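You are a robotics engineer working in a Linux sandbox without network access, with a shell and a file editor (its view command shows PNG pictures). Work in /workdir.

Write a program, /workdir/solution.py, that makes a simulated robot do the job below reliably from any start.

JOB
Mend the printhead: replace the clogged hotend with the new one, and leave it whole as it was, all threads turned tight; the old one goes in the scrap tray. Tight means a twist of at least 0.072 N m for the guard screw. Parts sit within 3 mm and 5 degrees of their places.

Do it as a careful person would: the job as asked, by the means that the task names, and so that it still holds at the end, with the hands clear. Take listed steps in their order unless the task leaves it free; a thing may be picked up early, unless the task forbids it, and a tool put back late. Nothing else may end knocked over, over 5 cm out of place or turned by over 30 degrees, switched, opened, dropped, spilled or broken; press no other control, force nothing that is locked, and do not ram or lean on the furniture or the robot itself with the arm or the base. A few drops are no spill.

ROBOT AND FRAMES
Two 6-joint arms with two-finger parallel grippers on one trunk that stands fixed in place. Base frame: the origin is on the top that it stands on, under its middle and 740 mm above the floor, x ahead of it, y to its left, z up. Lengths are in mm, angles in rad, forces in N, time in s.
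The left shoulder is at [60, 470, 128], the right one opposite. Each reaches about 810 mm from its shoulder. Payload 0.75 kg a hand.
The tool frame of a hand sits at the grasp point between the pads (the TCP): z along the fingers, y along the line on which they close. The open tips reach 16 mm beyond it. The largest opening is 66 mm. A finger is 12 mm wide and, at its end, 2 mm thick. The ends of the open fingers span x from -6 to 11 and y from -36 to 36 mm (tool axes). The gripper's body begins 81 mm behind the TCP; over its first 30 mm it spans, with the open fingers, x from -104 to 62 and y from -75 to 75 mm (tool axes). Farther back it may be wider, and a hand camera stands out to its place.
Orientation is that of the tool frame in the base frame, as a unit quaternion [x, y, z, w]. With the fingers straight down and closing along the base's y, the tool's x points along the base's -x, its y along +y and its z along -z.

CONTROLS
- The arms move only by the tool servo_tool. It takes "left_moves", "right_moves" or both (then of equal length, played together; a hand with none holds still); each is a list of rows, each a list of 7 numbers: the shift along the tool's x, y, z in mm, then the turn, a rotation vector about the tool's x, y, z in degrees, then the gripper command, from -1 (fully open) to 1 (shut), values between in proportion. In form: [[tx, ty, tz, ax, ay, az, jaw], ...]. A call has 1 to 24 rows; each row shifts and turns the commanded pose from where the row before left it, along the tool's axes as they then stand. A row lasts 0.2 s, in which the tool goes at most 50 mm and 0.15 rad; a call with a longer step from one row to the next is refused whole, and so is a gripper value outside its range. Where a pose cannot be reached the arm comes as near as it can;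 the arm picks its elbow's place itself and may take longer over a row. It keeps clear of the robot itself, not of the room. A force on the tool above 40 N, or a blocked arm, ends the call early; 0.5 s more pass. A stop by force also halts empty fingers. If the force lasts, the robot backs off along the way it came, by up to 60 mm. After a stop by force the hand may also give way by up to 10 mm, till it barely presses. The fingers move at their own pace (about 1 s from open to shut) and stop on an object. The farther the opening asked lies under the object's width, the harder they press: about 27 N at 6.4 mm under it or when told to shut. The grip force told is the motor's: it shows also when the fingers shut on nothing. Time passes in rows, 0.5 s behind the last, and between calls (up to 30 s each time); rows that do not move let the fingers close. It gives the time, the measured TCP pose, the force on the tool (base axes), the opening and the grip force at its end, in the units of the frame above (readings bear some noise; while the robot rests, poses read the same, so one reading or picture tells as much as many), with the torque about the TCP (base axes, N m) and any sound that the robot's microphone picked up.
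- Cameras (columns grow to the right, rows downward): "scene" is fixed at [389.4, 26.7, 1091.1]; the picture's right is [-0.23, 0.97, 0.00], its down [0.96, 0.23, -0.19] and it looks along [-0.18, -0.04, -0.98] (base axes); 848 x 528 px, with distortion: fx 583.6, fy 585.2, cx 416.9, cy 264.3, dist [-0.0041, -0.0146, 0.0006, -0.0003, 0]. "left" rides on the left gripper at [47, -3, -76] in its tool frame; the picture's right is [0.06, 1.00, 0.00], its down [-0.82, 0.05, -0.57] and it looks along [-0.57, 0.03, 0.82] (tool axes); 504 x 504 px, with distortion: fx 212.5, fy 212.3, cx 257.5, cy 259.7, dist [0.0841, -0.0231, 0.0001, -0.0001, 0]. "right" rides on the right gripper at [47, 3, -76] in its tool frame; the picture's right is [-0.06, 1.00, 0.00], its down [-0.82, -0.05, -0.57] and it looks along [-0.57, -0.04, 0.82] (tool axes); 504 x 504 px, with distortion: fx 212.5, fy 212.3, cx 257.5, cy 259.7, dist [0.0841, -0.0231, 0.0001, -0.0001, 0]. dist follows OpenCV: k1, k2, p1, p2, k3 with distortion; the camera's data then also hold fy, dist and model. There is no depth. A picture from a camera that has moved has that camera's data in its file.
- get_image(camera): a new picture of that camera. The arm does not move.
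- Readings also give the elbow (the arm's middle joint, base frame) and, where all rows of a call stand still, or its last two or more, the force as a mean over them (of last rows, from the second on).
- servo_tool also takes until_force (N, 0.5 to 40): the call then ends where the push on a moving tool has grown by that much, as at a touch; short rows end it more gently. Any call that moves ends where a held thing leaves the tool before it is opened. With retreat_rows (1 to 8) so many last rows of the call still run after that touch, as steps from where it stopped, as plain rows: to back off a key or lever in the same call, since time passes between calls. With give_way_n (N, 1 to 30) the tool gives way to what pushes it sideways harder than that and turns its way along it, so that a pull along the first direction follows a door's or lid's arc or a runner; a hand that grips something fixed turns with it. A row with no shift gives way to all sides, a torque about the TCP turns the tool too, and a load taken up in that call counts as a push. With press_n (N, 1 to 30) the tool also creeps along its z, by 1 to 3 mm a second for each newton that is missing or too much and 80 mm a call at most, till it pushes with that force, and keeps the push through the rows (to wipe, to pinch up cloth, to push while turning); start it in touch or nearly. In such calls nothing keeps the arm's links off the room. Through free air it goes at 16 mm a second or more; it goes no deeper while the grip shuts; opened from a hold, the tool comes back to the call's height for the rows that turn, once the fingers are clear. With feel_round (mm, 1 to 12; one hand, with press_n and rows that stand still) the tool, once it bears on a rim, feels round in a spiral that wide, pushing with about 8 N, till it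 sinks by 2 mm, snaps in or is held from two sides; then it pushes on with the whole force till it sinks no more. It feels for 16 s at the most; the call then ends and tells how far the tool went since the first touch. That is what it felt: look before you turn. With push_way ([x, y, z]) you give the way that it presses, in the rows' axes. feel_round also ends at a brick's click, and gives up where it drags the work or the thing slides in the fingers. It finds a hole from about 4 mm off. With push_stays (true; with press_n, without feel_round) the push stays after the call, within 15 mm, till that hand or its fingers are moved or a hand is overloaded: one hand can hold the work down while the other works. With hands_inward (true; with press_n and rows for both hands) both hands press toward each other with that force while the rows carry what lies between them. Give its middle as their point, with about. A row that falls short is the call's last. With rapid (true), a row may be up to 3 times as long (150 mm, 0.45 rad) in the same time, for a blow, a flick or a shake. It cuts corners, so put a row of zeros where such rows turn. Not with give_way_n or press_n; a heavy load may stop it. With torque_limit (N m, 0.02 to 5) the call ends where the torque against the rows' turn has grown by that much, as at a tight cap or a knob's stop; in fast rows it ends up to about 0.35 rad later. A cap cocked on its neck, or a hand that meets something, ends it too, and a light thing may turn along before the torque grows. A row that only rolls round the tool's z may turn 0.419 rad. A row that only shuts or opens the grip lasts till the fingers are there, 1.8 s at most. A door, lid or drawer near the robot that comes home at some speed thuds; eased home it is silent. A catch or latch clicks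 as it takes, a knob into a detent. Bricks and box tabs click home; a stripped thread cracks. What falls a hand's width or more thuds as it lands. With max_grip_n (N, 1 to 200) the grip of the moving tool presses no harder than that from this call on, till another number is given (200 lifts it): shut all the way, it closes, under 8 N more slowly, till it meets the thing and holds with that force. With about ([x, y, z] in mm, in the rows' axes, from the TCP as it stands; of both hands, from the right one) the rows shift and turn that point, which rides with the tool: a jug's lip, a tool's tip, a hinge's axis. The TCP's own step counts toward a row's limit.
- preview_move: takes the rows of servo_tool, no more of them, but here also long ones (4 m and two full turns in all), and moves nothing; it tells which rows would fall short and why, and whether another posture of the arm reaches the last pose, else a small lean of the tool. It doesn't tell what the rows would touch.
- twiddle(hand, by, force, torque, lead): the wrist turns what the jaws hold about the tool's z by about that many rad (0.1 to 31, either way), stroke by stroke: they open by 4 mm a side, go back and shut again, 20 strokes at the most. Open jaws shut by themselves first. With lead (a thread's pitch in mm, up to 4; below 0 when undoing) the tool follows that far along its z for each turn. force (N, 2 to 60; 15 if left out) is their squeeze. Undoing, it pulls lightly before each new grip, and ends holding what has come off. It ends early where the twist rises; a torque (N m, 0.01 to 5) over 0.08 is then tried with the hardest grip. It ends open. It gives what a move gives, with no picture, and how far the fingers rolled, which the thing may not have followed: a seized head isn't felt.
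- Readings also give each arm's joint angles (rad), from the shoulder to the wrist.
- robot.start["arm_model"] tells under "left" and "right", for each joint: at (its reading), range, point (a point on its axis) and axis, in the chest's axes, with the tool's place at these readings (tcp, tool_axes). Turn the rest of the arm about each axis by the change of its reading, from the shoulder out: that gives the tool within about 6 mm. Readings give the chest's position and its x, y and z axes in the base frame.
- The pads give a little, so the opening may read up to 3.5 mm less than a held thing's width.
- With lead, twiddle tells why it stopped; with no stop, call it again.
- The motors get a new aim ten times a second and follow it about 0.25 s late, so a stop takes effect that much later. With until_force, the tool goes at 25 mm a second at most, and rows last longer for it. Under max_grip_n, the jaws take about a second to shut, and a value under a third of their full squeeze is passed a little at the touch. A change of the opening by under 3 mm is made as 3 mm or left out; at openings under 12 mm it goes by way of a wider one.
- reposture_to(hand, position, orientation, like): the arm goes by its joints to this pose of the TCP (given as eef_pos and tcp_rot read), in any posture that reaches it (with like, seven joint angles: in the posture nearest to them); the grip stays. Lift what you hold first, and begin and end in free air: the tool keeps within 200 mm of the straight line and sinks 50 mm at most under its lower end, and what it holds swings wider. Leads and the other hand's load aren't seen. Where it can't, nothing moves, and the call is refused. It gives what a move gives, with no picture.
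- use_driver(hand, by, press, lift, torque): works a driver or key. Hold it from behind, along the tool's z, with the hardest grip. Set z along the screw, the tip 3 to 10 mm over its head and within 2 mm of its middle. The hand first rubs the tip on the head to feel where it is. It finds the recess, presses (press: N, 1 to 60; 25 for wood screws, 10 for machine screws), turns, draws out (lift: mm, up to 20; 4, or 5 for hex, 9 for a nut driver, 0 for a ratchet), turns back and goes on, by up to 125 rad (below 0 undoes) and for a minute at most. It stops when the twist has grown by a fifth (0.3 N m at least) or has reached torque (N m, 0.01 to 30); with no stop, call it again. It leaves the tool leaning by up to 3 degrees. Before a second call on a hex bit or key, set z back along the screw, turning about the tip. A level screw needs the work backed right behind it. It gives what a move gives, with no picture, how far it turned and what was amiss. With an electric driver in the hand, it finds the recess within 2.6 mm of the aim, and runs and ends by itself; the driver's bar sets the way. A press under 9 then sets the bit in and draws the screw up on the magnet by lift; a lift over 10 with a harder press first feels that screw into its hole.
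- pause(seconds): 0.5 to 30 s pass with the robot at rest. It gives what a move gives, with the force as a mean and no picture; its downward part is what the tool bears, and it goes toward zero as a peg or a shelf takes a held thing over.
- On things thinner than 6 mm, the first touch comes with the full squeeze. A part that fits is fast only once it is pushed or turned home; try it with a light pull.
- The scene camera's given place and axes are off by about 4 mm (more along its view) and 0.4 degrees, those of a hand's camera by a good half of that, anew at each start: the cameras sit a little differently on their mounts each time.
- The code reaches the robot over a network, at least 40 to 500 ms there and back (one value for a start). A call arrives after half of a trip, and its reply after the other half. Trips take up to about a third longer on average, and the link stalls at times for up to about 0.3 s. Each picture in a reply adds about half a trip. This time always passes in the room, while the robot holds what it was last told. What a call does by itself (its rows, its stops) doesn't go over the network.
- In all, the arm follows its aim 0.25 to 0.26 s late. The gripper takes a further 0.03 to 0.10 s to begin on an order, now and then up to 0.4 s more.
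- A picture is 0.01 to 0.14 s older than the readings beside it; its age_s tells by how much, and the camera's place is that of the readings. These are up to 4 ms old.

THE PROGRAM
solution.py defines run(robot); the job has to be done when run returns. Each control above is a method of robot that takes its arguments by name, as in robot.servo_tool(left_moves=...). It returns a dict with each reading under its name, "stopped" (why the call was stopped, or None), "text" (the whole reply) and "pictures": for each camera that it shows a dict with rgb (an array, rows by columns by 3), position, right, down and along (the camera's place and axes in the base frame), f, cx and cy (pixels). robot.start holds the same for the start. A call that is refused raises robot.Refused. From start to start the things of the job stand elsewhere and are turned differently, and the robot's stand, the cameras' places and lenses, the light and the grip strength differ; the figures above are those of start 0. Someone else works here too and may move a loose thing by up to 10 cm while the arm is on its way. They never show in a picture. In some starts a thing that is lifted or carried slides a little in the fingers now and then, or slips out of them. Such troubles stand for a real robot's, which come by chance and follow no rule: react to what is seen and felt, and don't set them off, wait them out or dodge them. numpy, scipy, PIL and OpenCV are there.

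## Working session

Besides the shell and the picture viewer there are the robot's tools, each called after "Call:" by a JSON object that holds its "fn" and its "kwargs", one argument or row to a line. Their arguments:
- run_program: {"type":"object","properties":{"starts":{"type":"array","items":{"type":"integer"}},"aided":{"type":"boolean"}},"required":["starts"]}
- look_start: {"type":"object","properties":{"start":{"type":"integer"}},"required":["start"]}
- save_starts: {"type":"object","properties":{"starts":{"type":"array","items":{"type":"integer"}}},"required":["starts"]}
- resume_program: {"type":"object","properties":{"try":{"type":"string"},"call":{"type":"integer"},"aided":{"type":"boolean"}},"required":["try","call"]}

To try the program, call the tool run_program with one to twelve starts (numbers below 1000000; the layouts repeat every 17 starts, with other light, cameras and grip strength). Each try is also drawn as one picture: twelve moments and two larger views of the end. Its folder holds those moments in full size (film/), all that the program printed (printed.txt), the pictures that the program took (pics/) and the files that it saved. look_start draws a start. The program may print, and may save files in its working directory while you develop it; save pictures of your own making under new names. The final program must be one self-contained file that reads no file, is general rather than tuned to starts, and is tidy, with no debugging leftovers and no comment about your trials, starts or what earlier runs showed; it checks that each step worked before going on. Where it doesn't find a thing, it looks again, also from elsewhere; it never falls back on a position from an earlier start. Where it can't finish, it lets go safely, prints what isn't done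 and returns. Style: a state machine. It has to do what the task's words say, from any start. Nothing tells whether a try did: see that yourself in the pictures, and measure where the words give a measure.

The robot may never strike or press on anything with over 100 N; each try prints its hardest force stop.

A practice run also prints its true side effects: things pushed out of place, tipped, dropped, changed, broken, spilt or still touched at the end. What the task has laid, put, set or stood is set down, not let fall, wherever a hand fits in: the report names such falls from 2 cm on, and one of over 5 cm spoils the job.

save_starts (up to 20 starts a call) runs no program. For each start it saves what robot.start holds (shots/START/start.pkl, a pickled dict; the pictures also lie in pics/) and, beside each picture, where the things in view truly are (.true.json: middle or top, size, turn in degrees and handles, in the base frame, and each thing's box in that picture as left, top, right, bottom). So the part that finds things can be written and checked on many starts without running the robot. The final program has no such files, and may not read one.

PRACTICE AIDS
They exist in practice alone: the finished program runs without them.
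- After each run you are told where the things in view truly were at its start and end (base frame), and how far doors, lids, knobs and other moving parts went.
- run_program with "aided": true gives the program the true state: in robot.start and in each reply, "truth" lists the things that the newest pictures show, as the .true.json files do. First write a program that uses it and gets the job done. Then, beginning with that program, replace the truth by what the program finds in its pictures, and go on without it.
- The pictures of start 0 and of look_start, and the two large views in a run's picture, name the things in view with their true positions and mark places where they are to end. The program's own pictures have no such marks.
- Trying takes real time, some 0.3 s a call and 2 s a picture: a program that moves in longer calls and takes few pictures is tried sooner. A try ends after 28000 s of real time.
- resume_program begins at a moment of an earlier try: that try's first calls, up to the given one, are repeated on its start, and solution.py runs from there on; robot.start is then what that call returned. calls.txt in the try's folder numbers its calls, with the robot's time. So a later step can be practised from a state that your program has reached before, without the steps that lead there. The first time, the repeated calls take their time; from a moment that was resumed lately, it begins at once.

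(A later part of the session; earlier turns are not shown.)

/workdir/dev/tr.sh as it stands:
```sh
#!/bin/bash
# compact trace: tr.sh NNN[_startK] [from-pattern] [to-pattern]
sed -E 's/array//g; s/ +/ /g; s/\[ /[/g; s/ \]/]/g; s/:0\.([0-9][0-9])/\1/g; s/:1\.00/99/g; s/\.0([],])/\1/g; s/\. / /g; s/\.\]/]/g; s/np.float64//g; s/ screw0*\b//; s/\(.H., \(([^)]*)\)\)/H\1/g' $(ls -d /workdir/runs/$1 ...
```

```bash
cd /workdir; cat dev/lg.py dev/harness.py; cat dev/dry.py; grep -n "DRIVER\b\|BLOCK\b\|def bar_shape" -A6 src/30_shapes.py | head -60
```

```text
import pickle,sys,glob
sys.path.insert(0,'/workdir/dev')
from sn import *
def DIR(run): return sorted(glob.glob(f'/workdir/runs/{run}*'))[0]
def load(run): return pickle.load(open(DIR(run)+'/log.pkl','rb'))
def rd(r,s): return pose(r[s+'_eef_pos'],Rotation.from_quat(r[s+'_tcp_rot']).as_matrix())
def show(run,a,b,side,point=(0,0,0),names=()):
    for n,k,kw,r in load(run):
        if a<=n<=b and k!='get_image' and side+'_eef_pos' in r:
            mv=kw.get(side+'_moves'); q=np.delete(r[side+'_joint angles'],2)
            t=[(x.get('pivot') or x.get('centre')) for x in r.get('truth',[]) if any(m in x['name'] for m in names)]
            print(n,f"{r['clock']:.1f}",len(mv) if mv else '-',apply(rd(r,side),point).round(1),(q*1000).round().astype(int),np.round(r[side+'_contact_force']),r[side+'_opening'],r.get('heard') or '',*t)
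def O(run,n):
    f=DIR(run)+f'/o_{n}.pkl'; p=snapload(f); p.d=pickle.load(open(f,'rb')); return p
SH={'printhead':NEST,'carriage':CARRIAGE,'fan guard':GUARD,'fan duct':DUCT,'neck clamp':CLAMP,'clogged hotend':OLD_HOTEND,'new hotend':NEW_HOTEND,'small fan':FAN,'left guard screw':SCREW,'right guard screw':SCREW,'electric driver':DRIVER,'tool block':BLOCK,'scrap tray':TRAY,'leaflet':LEAFLET}
def ov(run,n,box=None,s=2,gamma=.7):
    p=O(run,n); return over(p,[(SH[k],p.d['placed'][k]) for k in p.d['drawn']],box,s,gamma)
def CK(run,n): return pickle.load(open(DIR(run)+f'/ck_{n}.pkl','rb'))
class _R:
    start=pickle.load(open('/workdir/shots/2/start.pkl','rb'))
def cmds(run,ckn,a,b,side,point=(0,0,0),ckrun=None):
    d=CK(ckrun or run,ckn); arm=Arm(_R,side); arm.__dict__.update(d['arms'][side=='right']); c=arm.command; ql=arm.joints(arm.read)
    for n,k,kw,r in load(run):
        if n<=ckn: continue
        mv=kw.get(side+'_moves')
        if mv:
            for m in mv: c=c@pose(m[:3],np.array(m[3:6])*DEG)
            R=rd(r,side)
            if a<=n<=b:
                q=np.delete(r[side+'_joint angles'],2); qc=arm.joints(c)
                print(n,len(mv),'tip',apply(R,point).round(1),'q',(q*1000).round().astype(int),'c-q',((qc-q)*1000).round().astype(int),'dq',((q-ql)*1000).round().astype(int),np.round(r[side+'_contact_force']))
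            ql=np.delete(r[side+'_joint angles'],2)
            if r.get('stopped'): c=R
def hist(run,side,a,b,*names):
    for n,k,kw,r in load(run):
        if a<=n<=b and k!='get_image':
            mv=np.array(kw.get(side+'_moves',[[0]*7]))
            if side+'_moves' not in kw: continue
            print(n,f"{r['clock']:.0f}",len(mv),'%.0f/%.0f'%(np.linalg.norm(mv[:,:3],axis=1).max(),np.linalg.norm(mv[:,3:6],axis=1).max()),apply(rd(r,side),(3.8,0,16)).round(1),'op',r[side+'_opening'],'gf',round(r[side+'_gripper_force']),np.round(r[side+'_contact_force']).astype(int),r.get('heard') or '',(r['stopped'] or '')[:18],*[(*map(int,t['centre']),int(t['yaw']),t['tilt']) for t in r.get('truth',[]) if 'centre' in t and any(m in t['name'] for m in names)])
def gh(run,side,a,b,*names):
    for n,k,kw,r in load(run):
        if a<=n<=b and side+'_moves' in kw:
            T=r.get('truth',[]); c=[t['centre'] for t in T if t['name']=='printhead carriage']; c=np.array(c[0])*(1,1,0) if c else np.zeros(3)
            print(n,f"{r['clock']:.0f}",len(kw[side+'_moves']),'F' if 'feel_round' in kw else '',apply(rd(r,side),(3.8,0,16)).round(1),r[side+'_opening'],np.round(r[side+'_contact_force']).astype(int),r.get('heard') or '',(r['stopped'] or '')[28:48],*[' '.join(map(str,(*(t['centre']-c).astype(int),'y%d'%t['yaw'],'t%d|'%t['tilt']))) for t in T if 'centre' in t and 'tilt' in t and any(m in t['name'] for m in names)], r['text'][r['text'].find('felt'):][:0] if 'text' in r else '')
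def JOB(run,n):
    folder=DIR(run)
    class R:
        start=pickle.load(open(folder+'/start.pkl','rb')); Refused=KeyError
    job=Job(R); d=CK(run,n); arms={a.side:a for a in job.arms}; th={t.name:t for t in job.bench.all}
    for a,v in zip(job.arms,d['arms']): a.__dict__.update(v)
    job.near=arms[d['near']]; job.far=job.near.other
    for k,v in d['things'].items():
        t=th[k]; t.place,t.doubt=v['place'],v['doubt']; t.on=v['on'] and (arms if v['on'][0]=='arm' else th)[v['on'][1]]
    job.room=Room.__new__(Room); job.room.map=d['room']; return job


# ---- development harness
import pickle as _pk, glob as _glob, time as _time, traceback as _tb
np.set_printoptions(suppress=True, linewidth=220, precision=2)
_K = np.array([1, 1, 1, 1 / DEG, 1 / DEG, 1 / DEG])
from builtins import print
_LOG = open('trace.txt', 'w')
def T(*a): print(*a, file=_LOG, flush=True)
class Tap:
    def __init__(s, r): s._r = r; s.start = r.start; s.Refused = r.Refused; s.log = []; s.n = 0; s.truth = {}; s.clock = 0
    def __getattr__(s, k):
        f = getattr(s._r, k)
        def g(**kw):
            r = f(**kw); s.n += 1; s.clock = r.get('clock', s.clock)
            if 'truth' in r: s.truth = r['truth']
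            if r.get('heard') or r.get('stopped'): T(f'[{s.n}] !!', r.get('heard'), r.get('stopped'))
            s.log.append((s.n, k, kw, {a: b for a, b in r.items() if a not in ('pictures', 'text')})); return r
        return g
_TRUE = {'fan guard': ('fan guard', (-26, 0, 53.5)), 'fan duct': ('fan duct', (-26, 0, 29)), 'neck clamp': ('neck clamp', (-7, 0, 34.5)), 'new hotend': ('new hotend', (-32, 0, 23)),
         'clogged hotend': ('clogged hotend', (-32, 0, 23)), 'carriage': ('printhead carriage', (0, 0, 30)), 'electric driver': ('electric cross screwdriver shaft', (0, 0, 0)),
         'tool block': ('tool block', (0, 42.5, 35)), 'scrap tray': ('scrap tray', (0, 0, 13)), 'small fan': ('small fan', (-29, 0, 49))}
def tru(job, th):
    n, p = _TRUE.get(th.name, (None, None))
    for t in job.robot.truth or []:
        if t['name'] == n and ('pivot' if 'shaft' in n else 'centre') in t:
            c = np.array(t['pivot' if 'shaft' in n else 'centre'], float)
            return f' est{apply(th.pose, p).round(1)} true{c} y{(yaw_of(th.pose)/DEG-90+180)%360-180:.1f}/{t.get("yaw")} t{tilt_of(th.pose)/DEG:.1f}/{t.get("tilt", t.get("axis"))}'
    return ''
def scr(job): return [(t['centre'], t['yaw'], t['tilt']) for t in job.robot.truth or [] if t['name'] == 'guard screw']
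def rel(job):
    c = [t['centre'] for t in job.robot.truth or [] if t['name'] == 'printhead carriage']; c = np.array(c[0]) * (1, 1, 0) if c else 0
    return ' | '.join('%d %d %d y%d t%d' % (*(t['centre'] - c), t['yaw'], t['tilt']) for t in job.robot.truth or [] if t['name'] in ('small fan', 'fan guard', 'guard screw'))
def dump(job):
    ref = lambda o: None if o is None else ('arm', o.side) if isinstance(o, Arm) else ('thing', o.name)
    return dict(n=job.robot.n, near=job.near.side, arms=[{k: v for k, v in a.__dict__.items() if k not in ('robot', 'reply', 'other')} for a in job.arms],
                things={t.name: dict(on=ref(t.on), place=t.place, doubt=t.doubt, state=getattr(t, 'state', None)) for t in job.bench.all},
                job={k: v for k, v in job.__dict__.items() if k in ('bar', 'bar_as_found', 'driver_yaw', 'screw_bias')}, room=job.room and job.room.map, scene=job.bench.scene_change)
def undump(job, d, reply):
    job.robot.n = d['n']; arms = {a.side: a for a in job.arms}; th = {t.name: t for t in job.bench.all}
    for a, v in zip(job.arms, d['arms']):
        a.__dict__.update(v); a.trim = np.zeros(3); a.way = np.zeros(6); a.robot = job.robot
        if reply:
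            a.note(reply); assert norm(a.read[:3, 3] - v['read'][:3, 3]) < 5, 'replay differs from the checkpoint'
    job.near = arms[d['near']]; job.far = [a for a in job.arms if a is not job.near][0]
    for n, v in d['things'].items():
        t = th[n]; t.place, t.doubt = v['place'], v['doubt']; t.on = v['on'] and (arms if v['on'][0] == 'arm' else th)[v['on'][1]]
        if v['state']: t.state = v['state']
    job.__dict__.update(d['job']); job.driver_yaw = job.driver_yaw if 'driver_home' not in d['job'] or d['job']['driver_home'] is None else yaw_of(d['job']['driver_home']); job.room = Room.__new__(Room); job.room.map = d['room']; job.bench.scene_change = d['scene']
def ck(job, name):
    T(f'=== {name} call {job.robot.n} t={job.robot.clock:.0f}'); _pk.dump(dump(job), open(f'ck_{job.robot.n}.pkl', 'wb'))
def instrument(job, stop=None):
    global print
    if getattr(print, '__name__', '') != 'both':
        plain = print
        def both(*a, file=None, **k):
            plain(*a, file=file, **k)
            if file is None: plain(f'[{job.robot.n}] ##', *a, file=_LOG, flush=True)
        print = both
    b = job.bench; obs = b.observe
    def observe(arm, *subjects, picture=None, **kw):
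        picture = picture or arm.picture(); before = arm.pose; d0 = dump(job); n0 = len(arm.sightings); s0 = arm.slack
        sh = obs(arm, *subjects, picture=picture, **kw); n = job.robot.n
        _pk.dump(dict(rgb=picture.rgb.astype('uint8'), clear=picture.clear > 0, focal=picture.focal, centre=picture.centre, dist=picture.dist, cam=arm.pose @ arm.mount, cam0=picture.camera,
                      tool=arm.pose, read=arm.read, truth=job.robot.truth, side=arm.side, before=d0, subjects=[s.name for s in subjects], kw=kw,
                      placed={t.name: t.pose for t in b.things}, drawn=[t.name for t in sh]), open(f'o_{n}.pkl', 'wb'))
        T(f'[{n}] obs {arm.side[0]}', (twist_of(inverse(before) @ arm.pose) * _K).round(1) if arm.slack is not s0 else '-', ' '.join(f'{t.name.split()[-1][:5]}:{v:.2f}' for t, v in sh.items()), *[tru(job, s) for s in subjects], *[('H', apply(inverse(job.carriage.pose), s.pose[:3, 3] if s is job.driver else s.middle).round(1)) for s in subjects if norm(s.middle - job.nest.middle) < 250], *([scr(job)] if any(isinstance(s, Screw) for s in subjects) else []))
        return sh
    b.observe = observe; sp = b.spot
    def spot(thing, *a, **kw):
        r = sp(thing, *a, **kw); T(f'[{job.robot.n}] spot', thing.name, r and (thing.pose[:2, 3].round(), round(yaw_of(thing.pose) / DEG)), tru(job, thing) if r else ''); return r
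    b.spot = spot
    for name in [k for k in vars(Job) if not k.startswith('_') and callable(vars(Job)[k]) and k not in ('run', 'over', 'raised', 'above_seat', 'come_down', 'attempt', 'on_guides', 'in_tray', 'grasp_for', 'check_hold', 'read_bar')]:
        def wrapd(f=getattr(job, name), name=name):
            def g(*a, **kw):
                if f.__func__.__code__.co_argcount == 1 and name not in ('map_room', 'look_round', 'draw_bit', 'inspect_guard', 'screw_misses', 'note_screws', 'screws_in_posts', 'land_guard', 'guard_gap', 'seat_carriage', 'place_in_tray'): ck(job, name)
                elif name not in ('carriage_lifted', 'screw_misses', 'guard_gap', 'screws_in_posts'): T(f'[{job.robot.n}] t={job.robot.clock:.0f} >', name, *[getattr(x, 'name', getattr(x, 'side', '')) for x in a])
                if name == stop: raise SystemExit
                r = f(*a, **kw)
                if name in ('set_bit', 'run_driver', 'draw_bit', 'draw_off', 'lower', 'screws_in_posts'): T('   ->', name, r, *([scr(job)] if a and a[0] is job.guard or name == 'draw_bit' else []), *(['bit %.1f' % job.bit_height] if 'bit' in name or 'driver' in name else []))
                if name == 'carriage_lifted' and r: T(f'[{job.robot.n}]   -> lifted', (twist_of(job.carriage.place) * _K).round(1), tru(job, job.carriage))
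                if name in ('screw_misses', 'guard_gap'): T('   ->', name, np.round(r, 1).tolist(), 'h %.1f' % job.raised(job.guard), rel(job))
                if name == 'inspect_guard': T('   ->', [(round(s.height, 1), s.state) for s in job.screws], scr(job))
                return r
            return g
        setattr(job, name, wrapd())
def begin(robot, resume=None, stop=None):
    robot = Tap(robot)
    if resume:
        run_, call = resume; folder = sorted(_glob.glob(f'/workdir/runs/{run_}*'))[0]; d = _pk.load(open(f'{folder}/ck_{call}.pkl', 'rb'))
        reply = robot.start if 'left_eef_pos' in robot.start else robot._r.pause(seconds=0.5)
        robot.start = _pk.load(open(f'{folder}/start.pkl' if _glob.glob(f'{folder}/start.pkl') else f'/workdir/shots/{folder.split("start")[-1]}/start.pkl', 'rb')); _pk.dump(robot.start, open('start.pkl', 'wb')); job = Job(robot); undump(job, d, reply)
        if reply is not robot._r.start: robot.n += 1
        for a in job.arms:
            if hasattr(a, 'given_mount'): a.lag[:, 0] = JOINT_SAG; a.lag_doubt = np.tile(np.diag([0.004, 0.001]) ** 2, (6, 1, 1)); del a.given_mount; a.hold()
    else: job = Job(robot); _pk.dump(robot.start, open('start.pkl', 'wb'))
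    instrument(job, stop); return job
def harness(robot, body, resume=None, stop=None):
    job = begin(robot, resume, stop)
    try: body(job)
    except SystemExit: print('stopped')
    except BaseException: _tb.print_exc(limit=-3); T(_tb.format_exc())
    finally: ck(job, 'end'); _pk.dump(job.robot.log, open('log.pkl', 'wb')); print('t', job.robot.clock, 'calls', job.robot.n)
"""dry run of the planner: perfect arms, truth instead of pictures. usage: dry.py layout [seed] [-v]"""
import sys,time; sys.path.insert(0,'/workdir/dev')
from lg import *
from lay import layout
import json, traceback
def truth_of(k):
    L=layout(k); out={}
    def F(t,c,z=0): return flat(t['centre'][0],t['centre'][1],(t['yaw']+90)*DEG,z)@shift(-c[0],-c[1])
    out['printhead']=F(L['printhead carriage'],(0,0))
    out['new hotend']=F(L['new hotend'],(-32,0),-12)
    c=L['printhead carriage']['centre']
    t=L.get('scrap tray',dict(centre=(c[0]-120,c[1]-345),yaw=-90)); out['scrap tray']=flat(*t['centre'][:2],(t['yaw']+90)*DEG)
    e=L['electric cross screwdr']; b=L.get('tool block'); y=((b or e)['yaw']+90)*DEG
    out['tool block']=flat(*b['centre'][:2],y)@shift(0,-42.5) if b else flat(*e['centre'][:2],y)
    out['electric driver']=flat(*out['tool block'][:2,3],(e['yaw']+90)*DEG,6)
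    t=L.get('leaflet')
    if t: out['leaflet']=flat(*t['centre'][:2],(t['yaw']+90)*DEG)@shift(-96.5)
    else: out['leaflet']=CK('066_start0',431)['things']['leaflet']['place']
    return out
class Fake:
    class Refused(Exception): pass
    def __init__(s,k):
        s.start=pickle.load(open(f'/workdir/shots/{k}/start.pkl','rb')); s.n=0; s.clock=0; s.state={k:v for k,v in s.start.items() if k.startswith(('left','right'))}
    def servo_tool(s,**kw):
        s.n+=1
        for arm in s.job.arms:
            rows=kw.get(arm.side+'_moves')
            if rows:
                c=arm.command
                for m in rows: c=c@pose(m[:3],np.array(m[3:6])*DEG)
                s.clock+=0.2*len(rows)+0.7
                q=arm.joints(c)
                if (q<arm.limits[:,0]).any() or (q>arm.limits[:,1]).any(): s.notes.append(f'limit {arm.side} {q.round(2)} in {s.where}')
                s.state[arm.side+'_eef_pos']=c[:3,3]; s.state[arm.side+'_joint angles']=np.insert(q,2,0)
                op=(1-rows[-1][6])*33
                if op<1: op=s.width.get(arm.side,0) if not s.job.bench.load(arm) else [t for t in s.job.bench.things if t.on is arm][0].width
                s.state[arm.side+'_opening']=op
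        return dict(s.state,stopped=None,heard='click')
def dry(k,seed=0,verbose=False,moves=None,stop=None):
    rng=np.random.default_rng(seed); TR=truth_of(k)
    if seed:
        ch=flat(*rng.normal(0,6,2),rng.normal(0,.01)); TR={n:None if f is None else ch@f for n,f in TR.items()}
        TR['electric driver']=TR['electric driver']@spin(Z,rng.normal(0,.05))
    r=Fake(k); job=Job(r); r.job=job; r.width={}; r.notes=[]; r.where=''; b=job.bench; r.TR=TR
    if moves: moves(TR,rng)
    for a in job.arms:
        a.lag[:]=0; a.lag[:,1]=1e-9; a.learn_lag=lambda way:None; a.bend=lambda q,weight=None:0*q; a.picture=lambda blank=True:None; a.calibrate_camera=lambda:True; a.anchor=lambda:np.eye(4)
    b.scene_picture=lambda:None
    def observe(arm,*subjects,**kw):
        arm.sightings=[0,0,0]; arm.sighted=None
        for t in subjects: t.loosen((.3,.3,.3,.003,.003,.003))
        return {t:1. for t in b.things}
    b.observe=observe
    def spot(t,pictures,span=None,shape=None):
        if t.place is None and TR[t.name] is not None: t.put(TR[t.name],doubt=SPOTTED)
        return True
    b.spot=spot; b.find=lambda t,**k:spot(t,None)
    def sight(arm,t,**k): t.loosen((.3,.3,.3,.003,.003,.003)); return True
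    b.sight=sight
    job.check_hold=lambda *a:None; job.carriage_lifted=lambda *a:False
    def lower(part): job.near.move(job.carriage.pose@inverse(part.place)); return 0
    job.lower=lower; job.run_driver=lambda w:True; job.set_bit=lambda *a:True
    def read_bar(p): job.bar=(1,False) if job.bar is None else (1,not job.bar[1]) if r.where=='set_bar' else job.bar
    job.read_bar=read_bar
    def inspect():
        near=job.near; between=apply(job.guard.pose,(POST_X,0,HEAD_TOP))
        v=b.choose(near,([near.facing(between,turn,tilt,d)] for d in (140,165) for tilt in (32,22) for turn in (0,30,-30,60,-60)))
        if not v: raise Trouble('no clear view of the screws')
        b.travel(near,v[0],FULL_OPENING)
    job.inspect_screws=inspect
    def map_room():
        for arm in job.arms: b.travel(arm,b.perch(arm),FULL_OPENING)
        R=Room.__new__(Room); xs,ys=(np.arange(lo,hi,R.STEP) for lo,hi in zip(R.CORNER,(500,480))); cells=grid(xs,ys,[1.0]); bare=(cells[:,0]>-100)&(np.abs(cells[:,1])<400)
        for sh,f in [(MAST,np.eye(4))]+[(t.shape,t.pose) for t in b.things if t.on is None]:
            bx=sh.boxes[sh.boxes[:,2,0]+f[2,3]<100]; p=apply(inverse(f),cells)[:,:2]
            bare&=~((p[None]>bx[:,None,:2,0]-6)&(p[None]<bx[:,None,:2,1]+6)).all(2).any(0)
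        for a in job.arms: bare&=np.linalg.norm(cells[:,:2]-a.shoulder[:2],axis=1)>110
        R.map=cv2.distanceTransform(np.uint8(np.pad(bare.reshape(len(xs),len(ys))[1:-1,1:-1],1)),cv2.DIST_L2,5)*R.STEP; job.room=R
    job.map_room=map_room
    for name in ('take','take_driver','set_bar','turn_screw','stow_driver','hand_over','park','place_in_tray','install'):
        def w(f=getattr(job,name),name=name):
            def g(*a,**k):
                old=r.where; r.where=name
                if name=='take': r.width[a[0].side]=a[1].width
                if name=='take_driver': r.width[job.far.side]=DRIVER_WIDTH
                if name=='hand_over': r.notes.append('ho:'+a[0].name[:3])
                if verbose: print(' >',name,*[getattr(x,'name',getattr(x,'side','')) for x in a])
                try: return f(*a,**k)
                finally: r.where=old
            return g
        setattr(job,name,w())
    state='survey'; count=0
    try:
        while state!='done' and state!=stop:
            if verbose: print(state)
            state=getattr(job,state)(); count+=1
            if count>30: raise Trouble('loop')
        res='ok'
    except Trouble as t:
        tb=traceback.extract_tb(sys.exc_info()[2]); res=f'FAIL {state}: {t} '+'>'.join(f.name for f in tb if f.name not in('g','dry'))
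    return job,r,res
if __name__=='__main__':
    ks=eval(sys.argv[1]); ks=[ks] if isinstance(ks,int) else ks; seeds=eval(sys.argv[2]) if len(sys.argv)>2 else [0]
    for k in ks:
        for seed in seeds:
            t=time.time(); job,r,res=dry(k,seed,'-v' in sys.argv); print(k,seed,res,r.n,'%.0fs %.0fcpu'%(r.clock,time.time()-t),*r.notes[:5],flush=True)
86:def bar_shape(red_side, red_out):
87-    """The driver's way bar, with its red end toward the given side of x. With that end out, it drives screws in."""
88-    def bar_edges(eye):
89-        ends = ((red_side, 30 if red_out else 20, RED), (-red_side, 20 if red_out else 30, GREEN))
90-        return [silhouette((*sorted((side * 12, side * length)), -5, 5, 98, 106), 0.5, eye, colour, 1.5) for side, length, colour in ends]
91-
92-    return Shape(bar_edges, [(-14, 14, -12, 12, 90, 111)], (0, 0, 102))
--
128:DRIVER = Shape(driver_edges, [(-19, 19, -19, 19, 111, 219), (-10, 10, -10, 10, 82, 110), (-2, 2, -2, 2, 0, 82)],
129-               (0, 0, 165), GREEN, 6.0)
130:BLOCK = Shape(block_edges, [(-34, 34, -52, 137, 0, 69), (-11, 11, 72, 95, 70, 196)], (0, 83.5, 155), YELLOW, 6.0)
131-MAST = Shape(lambda eye: [], [(-42, 42, -42, 42, 0, 95)] + [(-0.29 * z - 22, -0.29 * z + 22, -19, 19, z + 70, z + 115)
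132-                                                            for z in range(20, 600, 45)])
133-TRAY = Shape(tray_edges, [(-65, 65, -55, 55, 0, 4), (-64, -61, -54, 54, 0, 25), (61, 64, -54, 54, 0, 25),
134-                          (-64, 64, -54, -51, 0, 25), (-64, 64, 51, 54, 0, 25)], (0, 0, 10), RED, 8.0)
135-LEAFLET = Shape(leaflet_edges, [(0.505 * z + 8, 193 - 0.2 * z, -209, 209, 0, z + 14) for z in np.linspace(0, 250, 11)],
136-                (67, 0, 132), WHITE, 16.0)
```

```bash
cd /workdir; sed -n 60,128p src/30_shapes.py; cat src/20_vision.py | sed -n 1,342p
```

```text
                cylinder((-8.5, 0, 23), (-5, 0, 23), 6, eye, ANY, 1.5),
                edges(np.c_[np.full(len(rim), -0.6), rim[:, :2]], unit(radial + X), np.cross(radial, X), ANY)]

    boxes = [(-57, -46, -9, 9, 13, 33), (-42, -15, -8, 8, 13, 34), (-15, 0, -5, 5, 17, 30), (-65, -58, -4, 4, 19, 27)]
    body = [((x, y, 23), STEEL, 0.22) for x, y in ((-34, 0), (-22, 5), (-22, -5), (-12, 0), (-5, 0))]
    if clogged:
        return Shape(hotend_edges, boxes, (-29, 0, 28), DARK, 3.0, body + [((-60, 0, 26), ORANGE, 0.15)])
    return Shape(hotend_edges, boxes, (-51.5, 0, 28), PURE_BLUE, 3.0, body + [((-51, 0, 26), PURE_BLUE, 0.55)] * 3)


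def screw_edges(eye):
    return [outline(circle(0, 0, 4.05, 20), HEAD_TOP - 1.3, HEAD_TOP - 1.3, eye, STEEL)]


def driver_edges(eye):
    """The electric driver: its frame lies at the bit's tip, z up its axis, x along its way bar."""
    rows = [silhouette((-20.6, 20.6, -20.3, 20.3, 111.7, 219.4), 4.7, eye, GREEN),
            cylinder((0, 0, 8), (0, 0, 76), 3.1, eye, ANY), cylinder((0, 0, 93), (0, 0, 96), 14.4, eye, DARK, 1.5)]
    if abs(eye[1]) > 45:
        pad = rectangle(-12.85, 12.85, 126, 189.5, 4)
        outward = np.c_[pad[:, 2], np.zeros(len(pad)), pad[:, 3]]
        points = np.c_[pad[:, 0], np.full(len(pad), np.sign(eye[1]) * 21.5), pad[:, 1]]
        rows.append(edges(points, outward, np.cross(outward, Y), (0.3, -1.0, 0.2)))
    return rows


def bar_shape(red_side, red_out):
    """The driver's way bar, with its red end toward the given side of x. With that end out, it drives screws in."""
    def bar_edges(eye):
        ends = ((red_side, 30 if red_out else 20, RED), (-red_side, 20 if red_out else 30, GREEN))
        return [silhouette((*sorted((side * 12, side * length)), -5, 5, 98, 106), 0.5, eye, colour, 1.5) for side, length, colour in ends]

    return Shape(bar_edges, [(-14, 14, -12, 12, 90, 111)], (0, 0, 102))


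def block_edges(eye):
    """The tool block: its frame lies under the electric driver's hole, y toward the hand screwdriver."""
    ring = rectangle(-35, 35, -52.5, 137.5, 8)
    return [cylinder((0, 83.5, 128), (0, 83.5, 184), 15, eye, YELLOW, 4),
            outline(ring, 70, 70, eye, (0.8, 0.8, 0.4)), outline(ring, 0, None, eye, DARK),
            outline(circle(0, 0, 5.1, 14), 70, 70, eye, DARK)]


def tray_edges(eye):
    return [outline(rectangle(-64, 64, -54, 54, 6), 0, 26, eye, RED)]


def leaflet_edges(eye):
    """The leaflet: its frame lies at the middle of its page's foot, x toward its back."""
    ring = rectangle(0, 297, -210, 210, 12)
    page = np.array([(0.451, 0, 0.892), Y])
    return [edges(ring[:, :2] @ page, ring[:, 2:] @ page, ring[:, :1:-1] @ page, WHITE)]


NEST = Shape(nest_edges, [(-79, 79, -65, 65, 0, 3), (-66, 66, -42, 42, 0, 10)])
CARRIAGE = Shape(carriage_edges, [(19, 64, -22, 22, 12, 41), (1, 20, -19, 19, 12, 33), (32, 50, -28, -21, 12, 36),
                                  (-13, -1, 24, 36, 12, 32), (-13, -1, -36, -24, 12, 32),
                                  (-11, -3, 26, 34, 32, 53), (-11, -3, -34, -26, 32, 53)])
GUARD = Shape(guard_edges, [(-52, 0, -38, 38, 54, 57)], (-26, 0, 57), YELLOW)
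DUCT = Shape(duct_edges, [(-52, 0, -38, 38, 40, 43.5), (-50, -17, -21, 21, 10, 40)], (-26, 0, 44), GREEN)
FAN = Shape(fan_edges, [(-49, -9, -20, 20, 44, 53)], (-29, 0, 53))
CLAMP = Shape(clamp_edges, [(-14, 0, -37, 37, 32, 39.5)], (-7, 0, 40), RED, 3.0)
NEW_HOTEND = hotend_shape(clogged=False)
OLD_HOTEND = hotend_shape(clogged=True)
SCREW = Shape(screw_edges, [(-3, 3, -3, 3, 58, HEAD_TOP)], (0, 0, HEAD_TOP), STEEL)
PRINTHEAD = Shape(lambda eye: nest_edges(eye) + guard_edges(eye),
                  [(-52, 0, -38, 38, 54, 57), (-52, 0, -36, 36, 32, 44), (-64, 64, -22, 22, 10, 41), (-79, 79, -65, 65, 0, 3)],
                  GUARD.mark, YELLOW, 6.0)
DRIVER = Shape(driver_edges, [(-19, 19, -19, 19, 111, 219), (-10, 10, -10, 10, 82, 110), (-2, 2, -2, 2, 0, 82)],


# --------------------------------------------------------------------------- pictures and outlines
# A colour is a weighting of log(r, g, b) that is higher on a thing than around it, so that
# neither the light's strength nor its cast matters.

TEAL = (-1.0, 0.5, 0.5)
YELLOW = (0.7, 0.3, -1.0)
GREEN = (-0.6, 1.0, -0.4)
RED = (1.0, -0.7, -0.3)
BLUE = (-0.7, -0.3, 1.0)
PURE_BLUE = (-0.2, -0.8, 1.0)
ORANGE = (1.0, -0.4, -0.6)
PALE = (-0.7, 0.0, 1.0)
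WHITE = (-0.2, 0.3, 0.9)
STEEL = (-0.7, -0.3, 1.0)
DARK = (-0.33, -0.33, -0.33)
BRIGHT = (0.33, 0.33, 0.33)
ANY = (0.0, 0.0, 0.0)


def sample(image, pixels):
    """The image's values at sub-pixel places."""
    shape = pixels.shape[:-1]
    grid = pixels.reshape(shape[0], -1, 2).astype(np.float32)
    values = cv2.remap(image, grid[..., 0], grid[..., 1], cv2.INTER_LINEAR, borderMode=cv2.BORDER_REPLICATE)
    return values.reshape(shape + image.shape[2:])


class Picture:
    """A picture with its lens, the camera's pose as best known, and the part that fingers hide."""

    def __init__(self, data):
        self.rgb = np.asarray(data["rgb"], np.float32)[..., :3]
        self.log = np.log(cv2.GaussianBlur(self.rgb, (0, 0), 0.8) + 8)
        axes = np.column_stack([data["right"], data["down"], data["along"]])
        self.camera = pose(data["position"], Rotation.from_matrix(axes).as_matrix())
        self.focal = np.array([data["f"], data.get("fy", data["f"])], float)
        self.centre = np.array([data["cx"], data["cy"]], float)
        self.dist = np.array(data.get("dist", np.zeros(5)), float)
        self.clear = np.zeros(self.rgb.shape[:2], np.float32)
        self.clear[3:-3, 3:-3] = 1

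    def project(self, points):
        """Pixels of points given in the camera's frame."""
        plane = points[..., :2] / np.maximum(points[..., 2:], 1e-3)
        x, y = plane[..., 0], plane[..., 1]
        r2 = np.minimum(x * x + y * y, 3.2)
        k1, k2, p1, p2, k3 = self.dist
        gain = 1 + r2 * (k1 + r2 * (k2 + r2 * k3))
        bent = [x * gain + 2 * p1 * x * y + p2 * (r2 + 2 * x * x), y * gain + p1 * (r2 + 2 * y * y) + 2 * p2 * x * y]
        return np.clip(np.stack(bent, -1) * self.focal + self.centre, -5000, 5000)

    def pixels(self, points):
        """Pixels of points given in the base frame."""
        return self.project(apply(inverse(self.camera), points))

    def rays(self, pixels):
        """Unit rays, in the base frame, through pixels."""
        lens = np.array([[self.focal[0], 0, self.centre[0]], [0, self.focal[1], self.centre[1]], [0, 0, 1]])
        plane = cv2.undistortPoints(np.asarray(pixels, float).reshape(-1, 1, 2), lens, self.dist).reshape(-1, 2)
        return unit(np.c_[plane, np.ones(len(plane))]) @ self.camera[:3, :3].T

    def on_level(self, pixels, height):
        """Where the rays through pixels meet a level plane."""
        rays = self.rays(pixels)
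        return self.camera[:3, 3] + rays * ((height - self.camera[2, 3]) / np.minimum(rays[:, 2:], -0.02))

    def shows(self, points):
        """Which points of the base frame lie in the picture, clear of the fingers."""
        return sample(self.clear, self.pixels(points)) > 0.99


def grid(*axes):
    return np.stack(np.meshgrid(*axes, indexing="ij"), -1).reshape(-1, len(axes))


def rectangle(x0, x1, y0, y1, step=5.0, margin=3.0):
    """Points round a rectangle, with their outward directions."""
    xs = np.linspace(x0 + margin, x1 - margin, max(2, int((x1 - x0 - 2 * margin) / step) + 1))
    ys = np.linspace(y0 + margin, y1 - margin, max(2, int((y1 - y0 - 2 * margin) / step) + 1))
    return np.array([(x1, y, 1, 0) for y in ys] + [(x0, y, -1, 0) for y in ys]
                    + [(x, y1, 0, 1) for x in xs] + [(x, y0, 0, -1) for x in xs], float)


def circle(x, y, radius, count=12):
    angles = (np.arange(count) + 0.5) * 2 * np.pi / count
    out = np.c_[np.cos(angles), np.sin(angles)]
    return np.c_[out * radius + (x, y), out]


def hole(ring):
    return ring * (1, 1, -1, -1)


def edges(points, outward, along, colour):
    """Rows of edge samples: point, direction off the thing, direction along the edge, colour."""
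    return np.hstack([np.broadcast_to(part, np.shape(points)) for part in (points, outward, along, colour)])


def outline(ring, low, high, eye, colour):
    """The outline of an upright prism as seen from eye; a foot or top given as None is left out."""
    facing = ((eye[:2] - ring[:, :2]) * ring[:, 2:]).sum(1) > 0
    height = np.where(facing, np.nan if low is None else low, np.nan if high is None else high)
    ring, height = ring[~np.isnan(height)], height[~np.isnan(height)]
    outward = np.c_[ring[:, 2:], np.zeros(len(ring))]
    return edges(np.c_[ring[:, :2], height], outward, np.cross(outward, Z), colour)


def silhouette(box, radius, eye, colour, step=4.0):
    """The outline, as seen from eye, of a box (x0, x1, y0, y1, z0, z1) whose edges are rounded."""
    core = np.reshape(box, (3, 2)) + (radius, -radius)
    rows = [np.zeros((0, 12))]
    for run, first, second in ((0, 1, 2), (1, 2, 0), (2, 0, 1)):
        low, high = core[run]
        count = int((high - low) / step)
        for a, b in ((0, 0), (0, 1), (1, 0), (1, 1)):
            out_a, out_b = np.eye(3)[first] * (2 * a - 1), np.eye(3)[second] * (2 * b - 1)
            points = np.zeros((count, 3))
            points[:, run] = low + (np.arange(count) + 0.5) * (high - low) / max(count, 1)
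            points[:, first], points[:, second] = core[first, a], core[second, b]
            normal = unit(np.cross(np.eye(3)[run], points - eye))
            normal *= np.where(normal @ (out_a + out_b) < 0, -1, 1)[:, None]
            on_rim = (normal @ out_a > -0.03) & (normal @ out_b > -0.03)
            rows.append(edges(points + radius * normal, normal, np.eye(3)[run], colour)[on_rim])
    return np.vstack(rows)


def cylinder(start, end, radius, eye, colour, step=3.0):
    """The two long sides of a rod's outline, as seen from eye."""
    way = np.subtract(end, start)
    points = np.linspace(start, end, max(2, int(norm(way) / step) + 1))
    side = unit(np.cross(way, points - eye))
    return np.vstack([edges(points + sign * radius * side, sign * side, unit(way), colour) for sign in (1, -1)])


class Shape:
    """A thing's look and bulk.

    edges(eye) gives its edge samples and boxes (x0, x1, y0, y1, z0, z1) its bulk. A search starts where
    its mark, a point, has the tint, and goes in steps of grain. skin lists (point, colour, least): there
    the thing has at least so much more of that colour than the table.
    """

    def __init__(self, edges_from, boxes=(), mark=(0, 0, 0), tint=BRIGHT, grain=4.0, skin=()):
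        self.edges, self.skin = edges_from, skin
        self.boxes = np.array(boxes, float).reshape(-1, 3, 2)
        self.mark, self.tint, self.grain = np.array(mark, float), tint, grain
        self.points = np.vstack([np.zeros((0, 3))] + [grid(*(np.linspace(a, b, int((b - a) / 19) + 2) for a, b in box))
                                                      for box in self.boxes])

    def hides(self, points, eye):
        if not len(self.boxes):
            return np.zeros(len(points), bool)
        way = unit(eye - points)
        way[np.abs(way) < 1e-6] = 1e-6
        cuts = (self.boxes[:, None] - points[None, :, :, None]) / way[None, :, :, None]
        enter, leave = cuts.min(3).max(2), cuts.max(3).min(2)
        return ((enter < leave) & (leave > 5.5) & (enter < np.linalg.norm(eye - points, axis=1))).any(0)

    def own_edges(self, eye):
        rows = np.vstack([np.zeros((0, 12))] + self.edges(eye))
        return rows[~self.hides(rows[:, :3], eye)]

    def distance(self, points):
        """How far points lie from the bulk; below 0 inside it."""
        beyond = np.maximum(self.boxes[:, None, :, 0] - points, points - self.boxes[:, None, :, 1])
        return (np.linalg.norm(np.maximum(beyond, 0), axis=2) + np.minimum(beyond.max(2), 0)).min(0)


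def visible_edges(picture, placed, blockers=()):
    """For (shape, pose in the camera's frame) pairs: the edge samples of each that the picture can show."""
    everything = [*placed, *blockers]
    eyes = [inverse(frame)[:3, 3] for _, frame in everything]
    found = []
    for index, (shape, frame) in enumerate(placed):
        rows = shape.own_edges(eyes[index])
        if len(rows):
            points = apply(frame, rows[:, :3])
            shown = (sample(picture.clear, picture.project(points)) > 0.99) & (points[:, 2] > 10)
            for other, (other_shape, other_frame) in enumerate(everything):
                if other != index:
                    shown &= ~other_shape.hides(apply(inverse(other_frame), points), eyes[other])
            rows = rows[shown]
        found.append(rows)
    return found


def find_steps(picture, frame, rows, reach):
    """Looks across each edge sample for its step of colour: gives places, normals and the steps' heights."""
    spot = picture.project(apply(frame, rows[:, :3]))
    along = unit(picture.project(apply(frame, rows[:, :3] + 0.1 * rows[:, 6:9])) - spot)
    outward = picture.project(apply(frame, rows[:, :3] + 0.1 * rows[:, 3:6])) - spot
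    normal = along[:, ::-1] * (-1, 1)
    normal *= np.where((normal * outward).sum(1, keepdims=True) < 0, -1, 1)
    offsets = np.arange(-reach - 2, reach + 2.01, 0.5)
    across = spot[:, None] + normal[:, None] * offsets[:, None]
    profile = sum(sample(picture.rgb, across + along[:, None] * k) for k in (-1, 0, 1)) / 3
    change = np.log((profile[:, 1:-7] + 8) / (profile[:, 7:-1] + 8))
    steps = np.where(rows[:, 9:].any(1, keepdims=True), (change * rows[:, None, 9:]).sum(2), np.abs(change).mean(2))
    every = np.arange(len(rows))
    best = (np.minimum(steps, 0.35) + 0.2 * steps - 0.06 * (offsets[4:-4] / reach) ** 2).argmax(1)
    height = steps[every, best]
    best += 4
    blend = (profile * unit(profile[every, best - 3] - profile[every, best + 3])[:, None]).sum(2)
    slope = blend[:, :-2] - blend[:, 2:]
    near = np.clip(best[:, None] - 1 + np.arange(-2, 3), 1, slope.shape[1] - 2)
    peak = near[every, slope[every[:, None], near].argmax(1)]
    before, at, after = (slope[every, peak + k] for k in (-1, 0, 1))
    offset = offsets[peak + 1] + 0.5 * np.clip(0.5 * (before - after) / np.minimum(before - 2 * at + after, -1e-3), -1, 1)
    return spot + normal * offset[:, None], normal, height


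class Fit:
    """Fits the unknowns of a scene to a picture's edges.

    scene(x) lists (shape, pose in the camera's frame); x is expected within sigma of zero.
    Afterwards shown and hits count, for each shape, the edge samples that are in view and that match;
    firm counts the faint ones among these for less.
    """

    def __init__(self, picture, scene, sigma, reaches=(5, 3, 2, 1.5), start=None, blockers=()):
        self.sigma, self.blockers = np.asarray(sigma, float), blockers
        self.x = np.zeros(len(sigma)) if start is None else np.array(start, float)
        for reach in reaches:
            self.refine(picture, scene, reach)
        self.share = self.hits / np.maximum(self.shown, 1)
        self.spread = np.sqrt(np.diag(self.covariance))

    def refine(self, picture, scene, reach):
        placed = scene(self.x)
        groups = visible_edges(picture, placed, self.blockers)
        self.shown = np.array([len(rows) for rows in groups])
        self.hits = self.firm = np.zeros(len(groups))
        self.covariance = np.diag(self.sigma ** 2)
        matches, heights = [], []
        for index, rows in enumerate(groups):
            if len(rows):
                spot, normal, height = find_steps(picture, placed[index][1], rows, reach)
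                found = height > 0.12
                if found.any():
                    matches.append((index, rows[found, :3], spot[found], normal[found]))
                    heights.append(height[found])
        if not matches:
            return

        def misses(x):
            frames = scene(x)
            return np.concatenate([((picture.project(apply(frames[index][1], points)) - spot) * normal).sum(1)
                                   for index, points, spot, normal in matches])

        miss = misses(self.x)
        nudges = np.diag(self.sigma * 1e-3)
        slopes = np.column_stack([misses(self.x + nudge) - miss for nudge in nudges]) * 1e3
        change, left = np.zeros(len(self.x)), miss
        for scale in np.geomspace(reach, max(0.35, reach / 6), 8):
            weight = 1 / (1 + (left / scale) ** 2) ** 2 / 0.6 ** 2
            information = slopes.T @ (slopes * weight[:, None]) + np.eye(len(self.x))
            change = -np.linalg.solve(information, slopes.T @ (weight * miss) + self.x / self.sigma)
            left = miss + slopes @ change
        self.x = self.x + change * self.sigma
        self.covariance = np.linalg.inv(information) * np.outer(self.sigma, self.sigma)
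        owner = np.concatenate([np.full(len(points), index) for index, points, _, _ in matches])
        close = np.abs(left) < 0.8
        self.hits = np.bincount(owner[close], minlength=len(groups))
        self.firm = np.bincount(owner[close], np.minimum(np.concatenate(heights)[close] / 0.45, 1), len(groups))


def contrast(picture, shape, frames, width):
    """How well the shape's colours stand out at each of some like poses (given in the camera's frame)."""
    frames = np.asarray(frames)
    rows = shape.own_edges(inverse(frames[0])[:3, 3])
    rows = rows[::1 + len(rows) // 120]
    turns, places = frames[:, :3, :3].transpose(0, 2, 1), frames[:, None, :3, 3]
    inner = picture.project((rows[:, :3] - width * rows[:, 3:6]) @ turns + places)
    outer = picture.project((rows[:, :3] + width * rows[:, 3:6]) @ turns + places)
    step = ((sample(picture.log, inner) - sample(picture.log, outer)) * rows[:, 9:]).sum(2)
    return (np.clip(step, -0.15, 0.4) * sample(picture.clear, inner) * sample(picture.clear, outer)).mean(1)


def scatter(picture, shape, frame_at, width):
    """Of the poses frame_at(x), x being six unknowns of about 1, the one where the shape stands out best."""
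    dice, best = np.random.default_rng(0), np.zeros(6)
    for spread in (1.3, 0.5, 0.17):
        tries = best + spread * np.vstack([np.zeros(6), dice.normal(size=(1200, 6))])
        scores = contrast(picture, shape, [frame_at(x) for x in tries], np.clip(width * spread, 1.3, 1.3 * shape.grain))
        best = tries[(scores - 0.0015 * (tries ** 2).sum(1)).argmax()]
    return best


def search(picture, shape, height=0.0, middle=(150, 0), span=(400, 480), blockers=()):
    """Looks for a thing that stands level within span of middle, and not behind the blockers (shape, pose).

    Gives (how sure, pose) pairs, the surest first.
    """
    xs, ys = (np.arange(-half, half, shape.grain) + at for at, half in zip(middle, span))
    cells = grid(xs, ys, [shape.mark[2] + height]).reshape(len(xs), len(ys), 3)
    to_camera = inverse(picture.camera)
    shown = picture.shows(cells) & (apply(to_camera, cells)[..., 2] > 30)
    if not shown.any():
        return []
    colours = sample(picture.log, picture.pixels(cells))
    warmth = colours @ ORANGE
    ground = np.median(colours[shown & (warmth >= np.median(warmth[shown]))], axis=0)
    tint = np.where(shown, (colours - ground) @ shape.tint, 0)
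    for blocker, frame in blockers:
        tinted, into = tint > 0.1, inverse(frame)
        tint[tinted] *= ~blocker.hides(apply(into, cells[tinted]), apply(into, picture.camera[:3, 3]))
    marked = cv2.dilate(np.uint8(tint > np.clip(0.45 * tint.max(), 0.12, 0.5)), np.ones((3, 3), np.uint8))
    patches = cv2.connectedComponents(marked)[1]
    radius = np.abs(shape.boxes[:, :2] - shape.mark[:2, None]).max()

    def skin_match(frames):
        """For each pose, how well the skin's colours are where they belong, from 0 to 1."""
        if not shape.skin:
            return np.ones(len(frames))
        points, wanted, least = map(np.array, zip(*shape.skin))
        points = points @ frames[:, :3, :3].transpose(0, 2, 1) + frames[:, None, :3, 3]
        more = ((sample(picture.log, picture.pixels(points)) - ground) * wanted).sum(2)
        return (np.clip(more / least, 0, 1) * picture.shows(points)).mean(1) ** 2

    guesses = []
    for patch in np.argsort(-np.bincount(patches.ravel(), np.maximum(tint, 0).ravel() ** 2)[1:])[:14] + 1:
        places = cells[patches == patch] * (1, 1, 0)
        places = places[np.argsort(-tint[patches == patch])[:700]]
        width = max(0.8 * shape.grain, 1.5 * norm(places.mean(0) - picture.camera[:3, 3]) / picture.focal[0])
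        for yaw in np.linspace(0, 2 * np.pi, 4 * int(1.2 * radius / shape.grain + 1), endpoint=False):
            frames = np.tile(flat(0, 0, yaw, height) @ shift(*-shape.mark[:2]), (len(places), 1, 1))
            frames[:, :3, 3] += places
            scores = contrast(picture, shape, to_camera @ frames, width) * skin_match(frames)
            guesses.append((scores.max(), frames[scores.argmax()]))
    found = []
    for _, frame in sorted(guesses, key=lambda guess: -guess[0])[:8]:
        def at(x):
            return frame @ about(shape.mark, from_twist(x))

        reach = max(3.0, 1.3 * shape.grain * picture.focal[0] / norm(frame[:3, 3] - picture.camera[:3, 3]))
        sigma = [shape.grain, shape.grain, 1.5, 0.02, 0.02, shape.grain / radius]
        fit = Fit(picture, lambda x: [(shape, to_camera @ at(x))], sigma, np.geomspace(reach, 1.5, 4))
        whole = len(shape.own_edges(apply(inverse(frame), picture.camera[:3, 3])))
        found.append((fit.firm[0] / max(fit.shown[0], 0.6 * whole, 1) * skin_match(at(fit.x)[None])[0], at(fit.x)))
    return sorted(found, key=lambda pair: -pair[0])
```

```bash
cd /workdir; dev/tr.sh 079_start27 | cut -c1-220 | sed -n 1,70p
```

```text
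=== survey call 0 t=0
[1] t=1 > rise left
[4] t=8 > rise right
[7] spot printhead (([190., 75]), 1) 
[12] spot leaflet (([370., 25]), 5) 
[12] spot tool block (([254., -206]), 37) est[228.4 -172 35] true[225 -178 35] y-53.4/-54.0 t0.0/0
[12] spot electric driver (([232., -176]), -51) est[232.4 -175.5 6] true[250 -212 6] y-141.2/None t0.0/[0, 0.01, 1]
[12] spot scrap tray (([22., -310]), 83) est[22.2 -310.2 13] true[68 -275 13] y-6.6/-90.0 t0.0/0
[12] spot new hotend (([308., -40]), -10) est[277 -34.4 11] true[274 -41 11] y-100.4/-100.0 t0.0/0
=== calibrate call 12 t=18
[12] t=18 > learn_arm left 
[18] obs l [6.4 8.5 1 -1.2 1.8 -3.9] print85 carri58 hoten99 clamp00 duct75 fan56 guard83
[21] obs l [-0.1 0.1 0.8 -0.3 -0.1 -0.3] print79 carri62 hoten96 clamp00 duct00 fan62 guard89
[25] obs l [-0.1 -0.4 0.3 0.1 -0.3 -0.1] print73 carri66 hoten00 clamp99 duct95 fan50 guard94
[28] obs l [-0.7 -0.2 0.1 -0.2 0.2 0.1] print87 carri69 hoten85 clamp38 duct70 fan00 guard84
[29] t=49 > learn_arm right 
[35] obs r [1.5 -2.4 3.3 0.6 2.2 3.4] print96 carri56 hoten82 clamp38 duct94 fan81 guard88
[38] obs r [-1.1 -1.1 -1 -0.3 0.4 -0] print85 carri70 hoten00 clamp50 duct67 fan00 guard80
[41] obs r [-0.1 -0.1 0.3 0 0.2 -0] print86 carri73 hoten25 clamp23 duct58 fan81 guard84
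[41] t=64 > look_round
[48] spot tool block (([248., -209]), 37) est[222.6 -174.6 35] true[225 -178 35] y-53.3/-54.0 t0.0/0
[48] spot electric driver (([243., -204]), -55) 
[48] spot scrap tray (([66., -274]), 90) est[65.9 -273.7 13] true[68 -275 13] y0.5/-90.0 t0.0/0
[48] spot new hotend (([111., 55]), -103) est[118.9 86.5 11] true[274 -41 11] y166.5/-100.0 t0.0/0
=== unscrew call 48 t=70
[48] t=70 > work_screws 
=== take_driver call 48 t=70
[52] obs r - drive53 
[52] spot electric driver False 
[55] obs r - drive56 block69 est[221.9 -174.8 35.9] true[225 -178 35] y-53.6/-54.0 t0.5/0
[65] obs r - drive51 est[246.5 -208.3 102.8] true[249 -212 101] y36.1/None t0.9/[0.01, 0, 1]
[65] obs r - drive51 est[246.5 -208.2 102.9] true[249 -212 101] y36.2/None t0.9/[0.01, 0, 1]
[65] t=99 > set_bar 
[70] obs r - drive44 est[169.1 26 161.9] true[170 24 161] y-89.7/None t15.0/[0, -0.26, 0.96]
[70] obs r - drive34 est[169.1 26 161.9] true[170 24 161] y-89.7/None t15.0/[0, -0.26, 0.96]
[73] obs l - drive55 est[168.3 26.5 161] true[169 24 161] y-89.6/None t15.1/[0, -0.26, 0.96]
[76] obs l - drive55 est[167.7 26.4 160.2] true[169 23 161] y-89.7/None t15.2/[0, -0.26, 0.96]
[83] obs l - drive55 est[169.4 26.8 162] true[171 23 162] y-93.1/None t15.5/[0, -0.27, 0.96]
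[86] obs r - drive37 est[169.2 27 162.2] true[170 23 162] y-93.1/None t15.6/[0, -0.27, 0.96]
[86] obs r - drive13 est[169.2 27 162.2] true[170 23 162] y-93.1/None t15.6/[0, -0.27, 0.96]
[86] ## Trouble: the driver's bar did not switch
=== recover call 86 t=129
[88] t=131 > back_off left
[89] t=132 > back_off right
[89] t=132 > look_round 
[94] spot tool block (([247., -209]), 36) est[221.9 -174.8 35.9] true[225 -178 35] y-53.6/-54.0 t0.5/0
[94] spot scrap tray (([70., -275]), 91) est[70.3 -275.1 13] true[68 -275 13] y0.8/-90.0 t0.0/0
[94] spot new hotend (([302., -49]), -18) est[271.6 -39.1 11] true[274 -41 11] y-108.4/-100.0 t0.0/0
=== unscrew call 94 t=138
[94] t=138 > work_screws 
=== take_driver call 94 t=138
[94] t=138 > set_bar 
[98] obs r - drive38 est[169.6 25.8 156] true[170 22 152] y-90.1/None t14.1/[0.01, -0.23, 0.97]
[98] obs r - drive28 est[169.6 25.8 156] true[170 22 152] y-90.1/None t14.1/[0.01, -0.23, 0.97]
[101] obs l - drive56 est[169.3 25.1 151.1] true[170 22 151] y-89.1/None t13.1/[0.01, -0.23, 0.97]
[104] obs l - drive43 est[169.2 24.5 150.6] true[171 22 150] y-89.1/None t13.0/[0.01, -0.23, 0.97]
[104] ## Trouble: the near camera does not show the driver
=== recover call 104 t=152
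[106] t=154 > back_off left
[108] t=156 > back_off right
[108] t=156 > look_round 
[113] spot tool block (([247., -209]), 36) est[221.9 -174.8 35.9] true[225 -178 35] y-53.6/-54.0 t0.5/0
[113] spot scrap tray (([66., -274]), 90) est[66.1 -274 13] true[68 -275 13] y0.4/-90.0 t0.0/0
[113] spot new hotend (([305., -42]), -8) est[273.2 -37.8 11] true[274 -41 11] y-97.7/-100.0 t0.0/0
=== unscrew call 113 t=164
[113] t=164 > work_screws 
=== take_driver call 113 t=164
[113] t=164 > set_bar 
[117] obs r - drive33 est[169.4 24.2 157.4] true[171 21 157] y-90.1/None t14.2/[0.01, -0.24, 0.97]
[117] obs r - drive36 est[169.4 24.2 157.4] true[171 21 157] y-90.1/None t14.2/[0.01, -0.24, 0.97]
```

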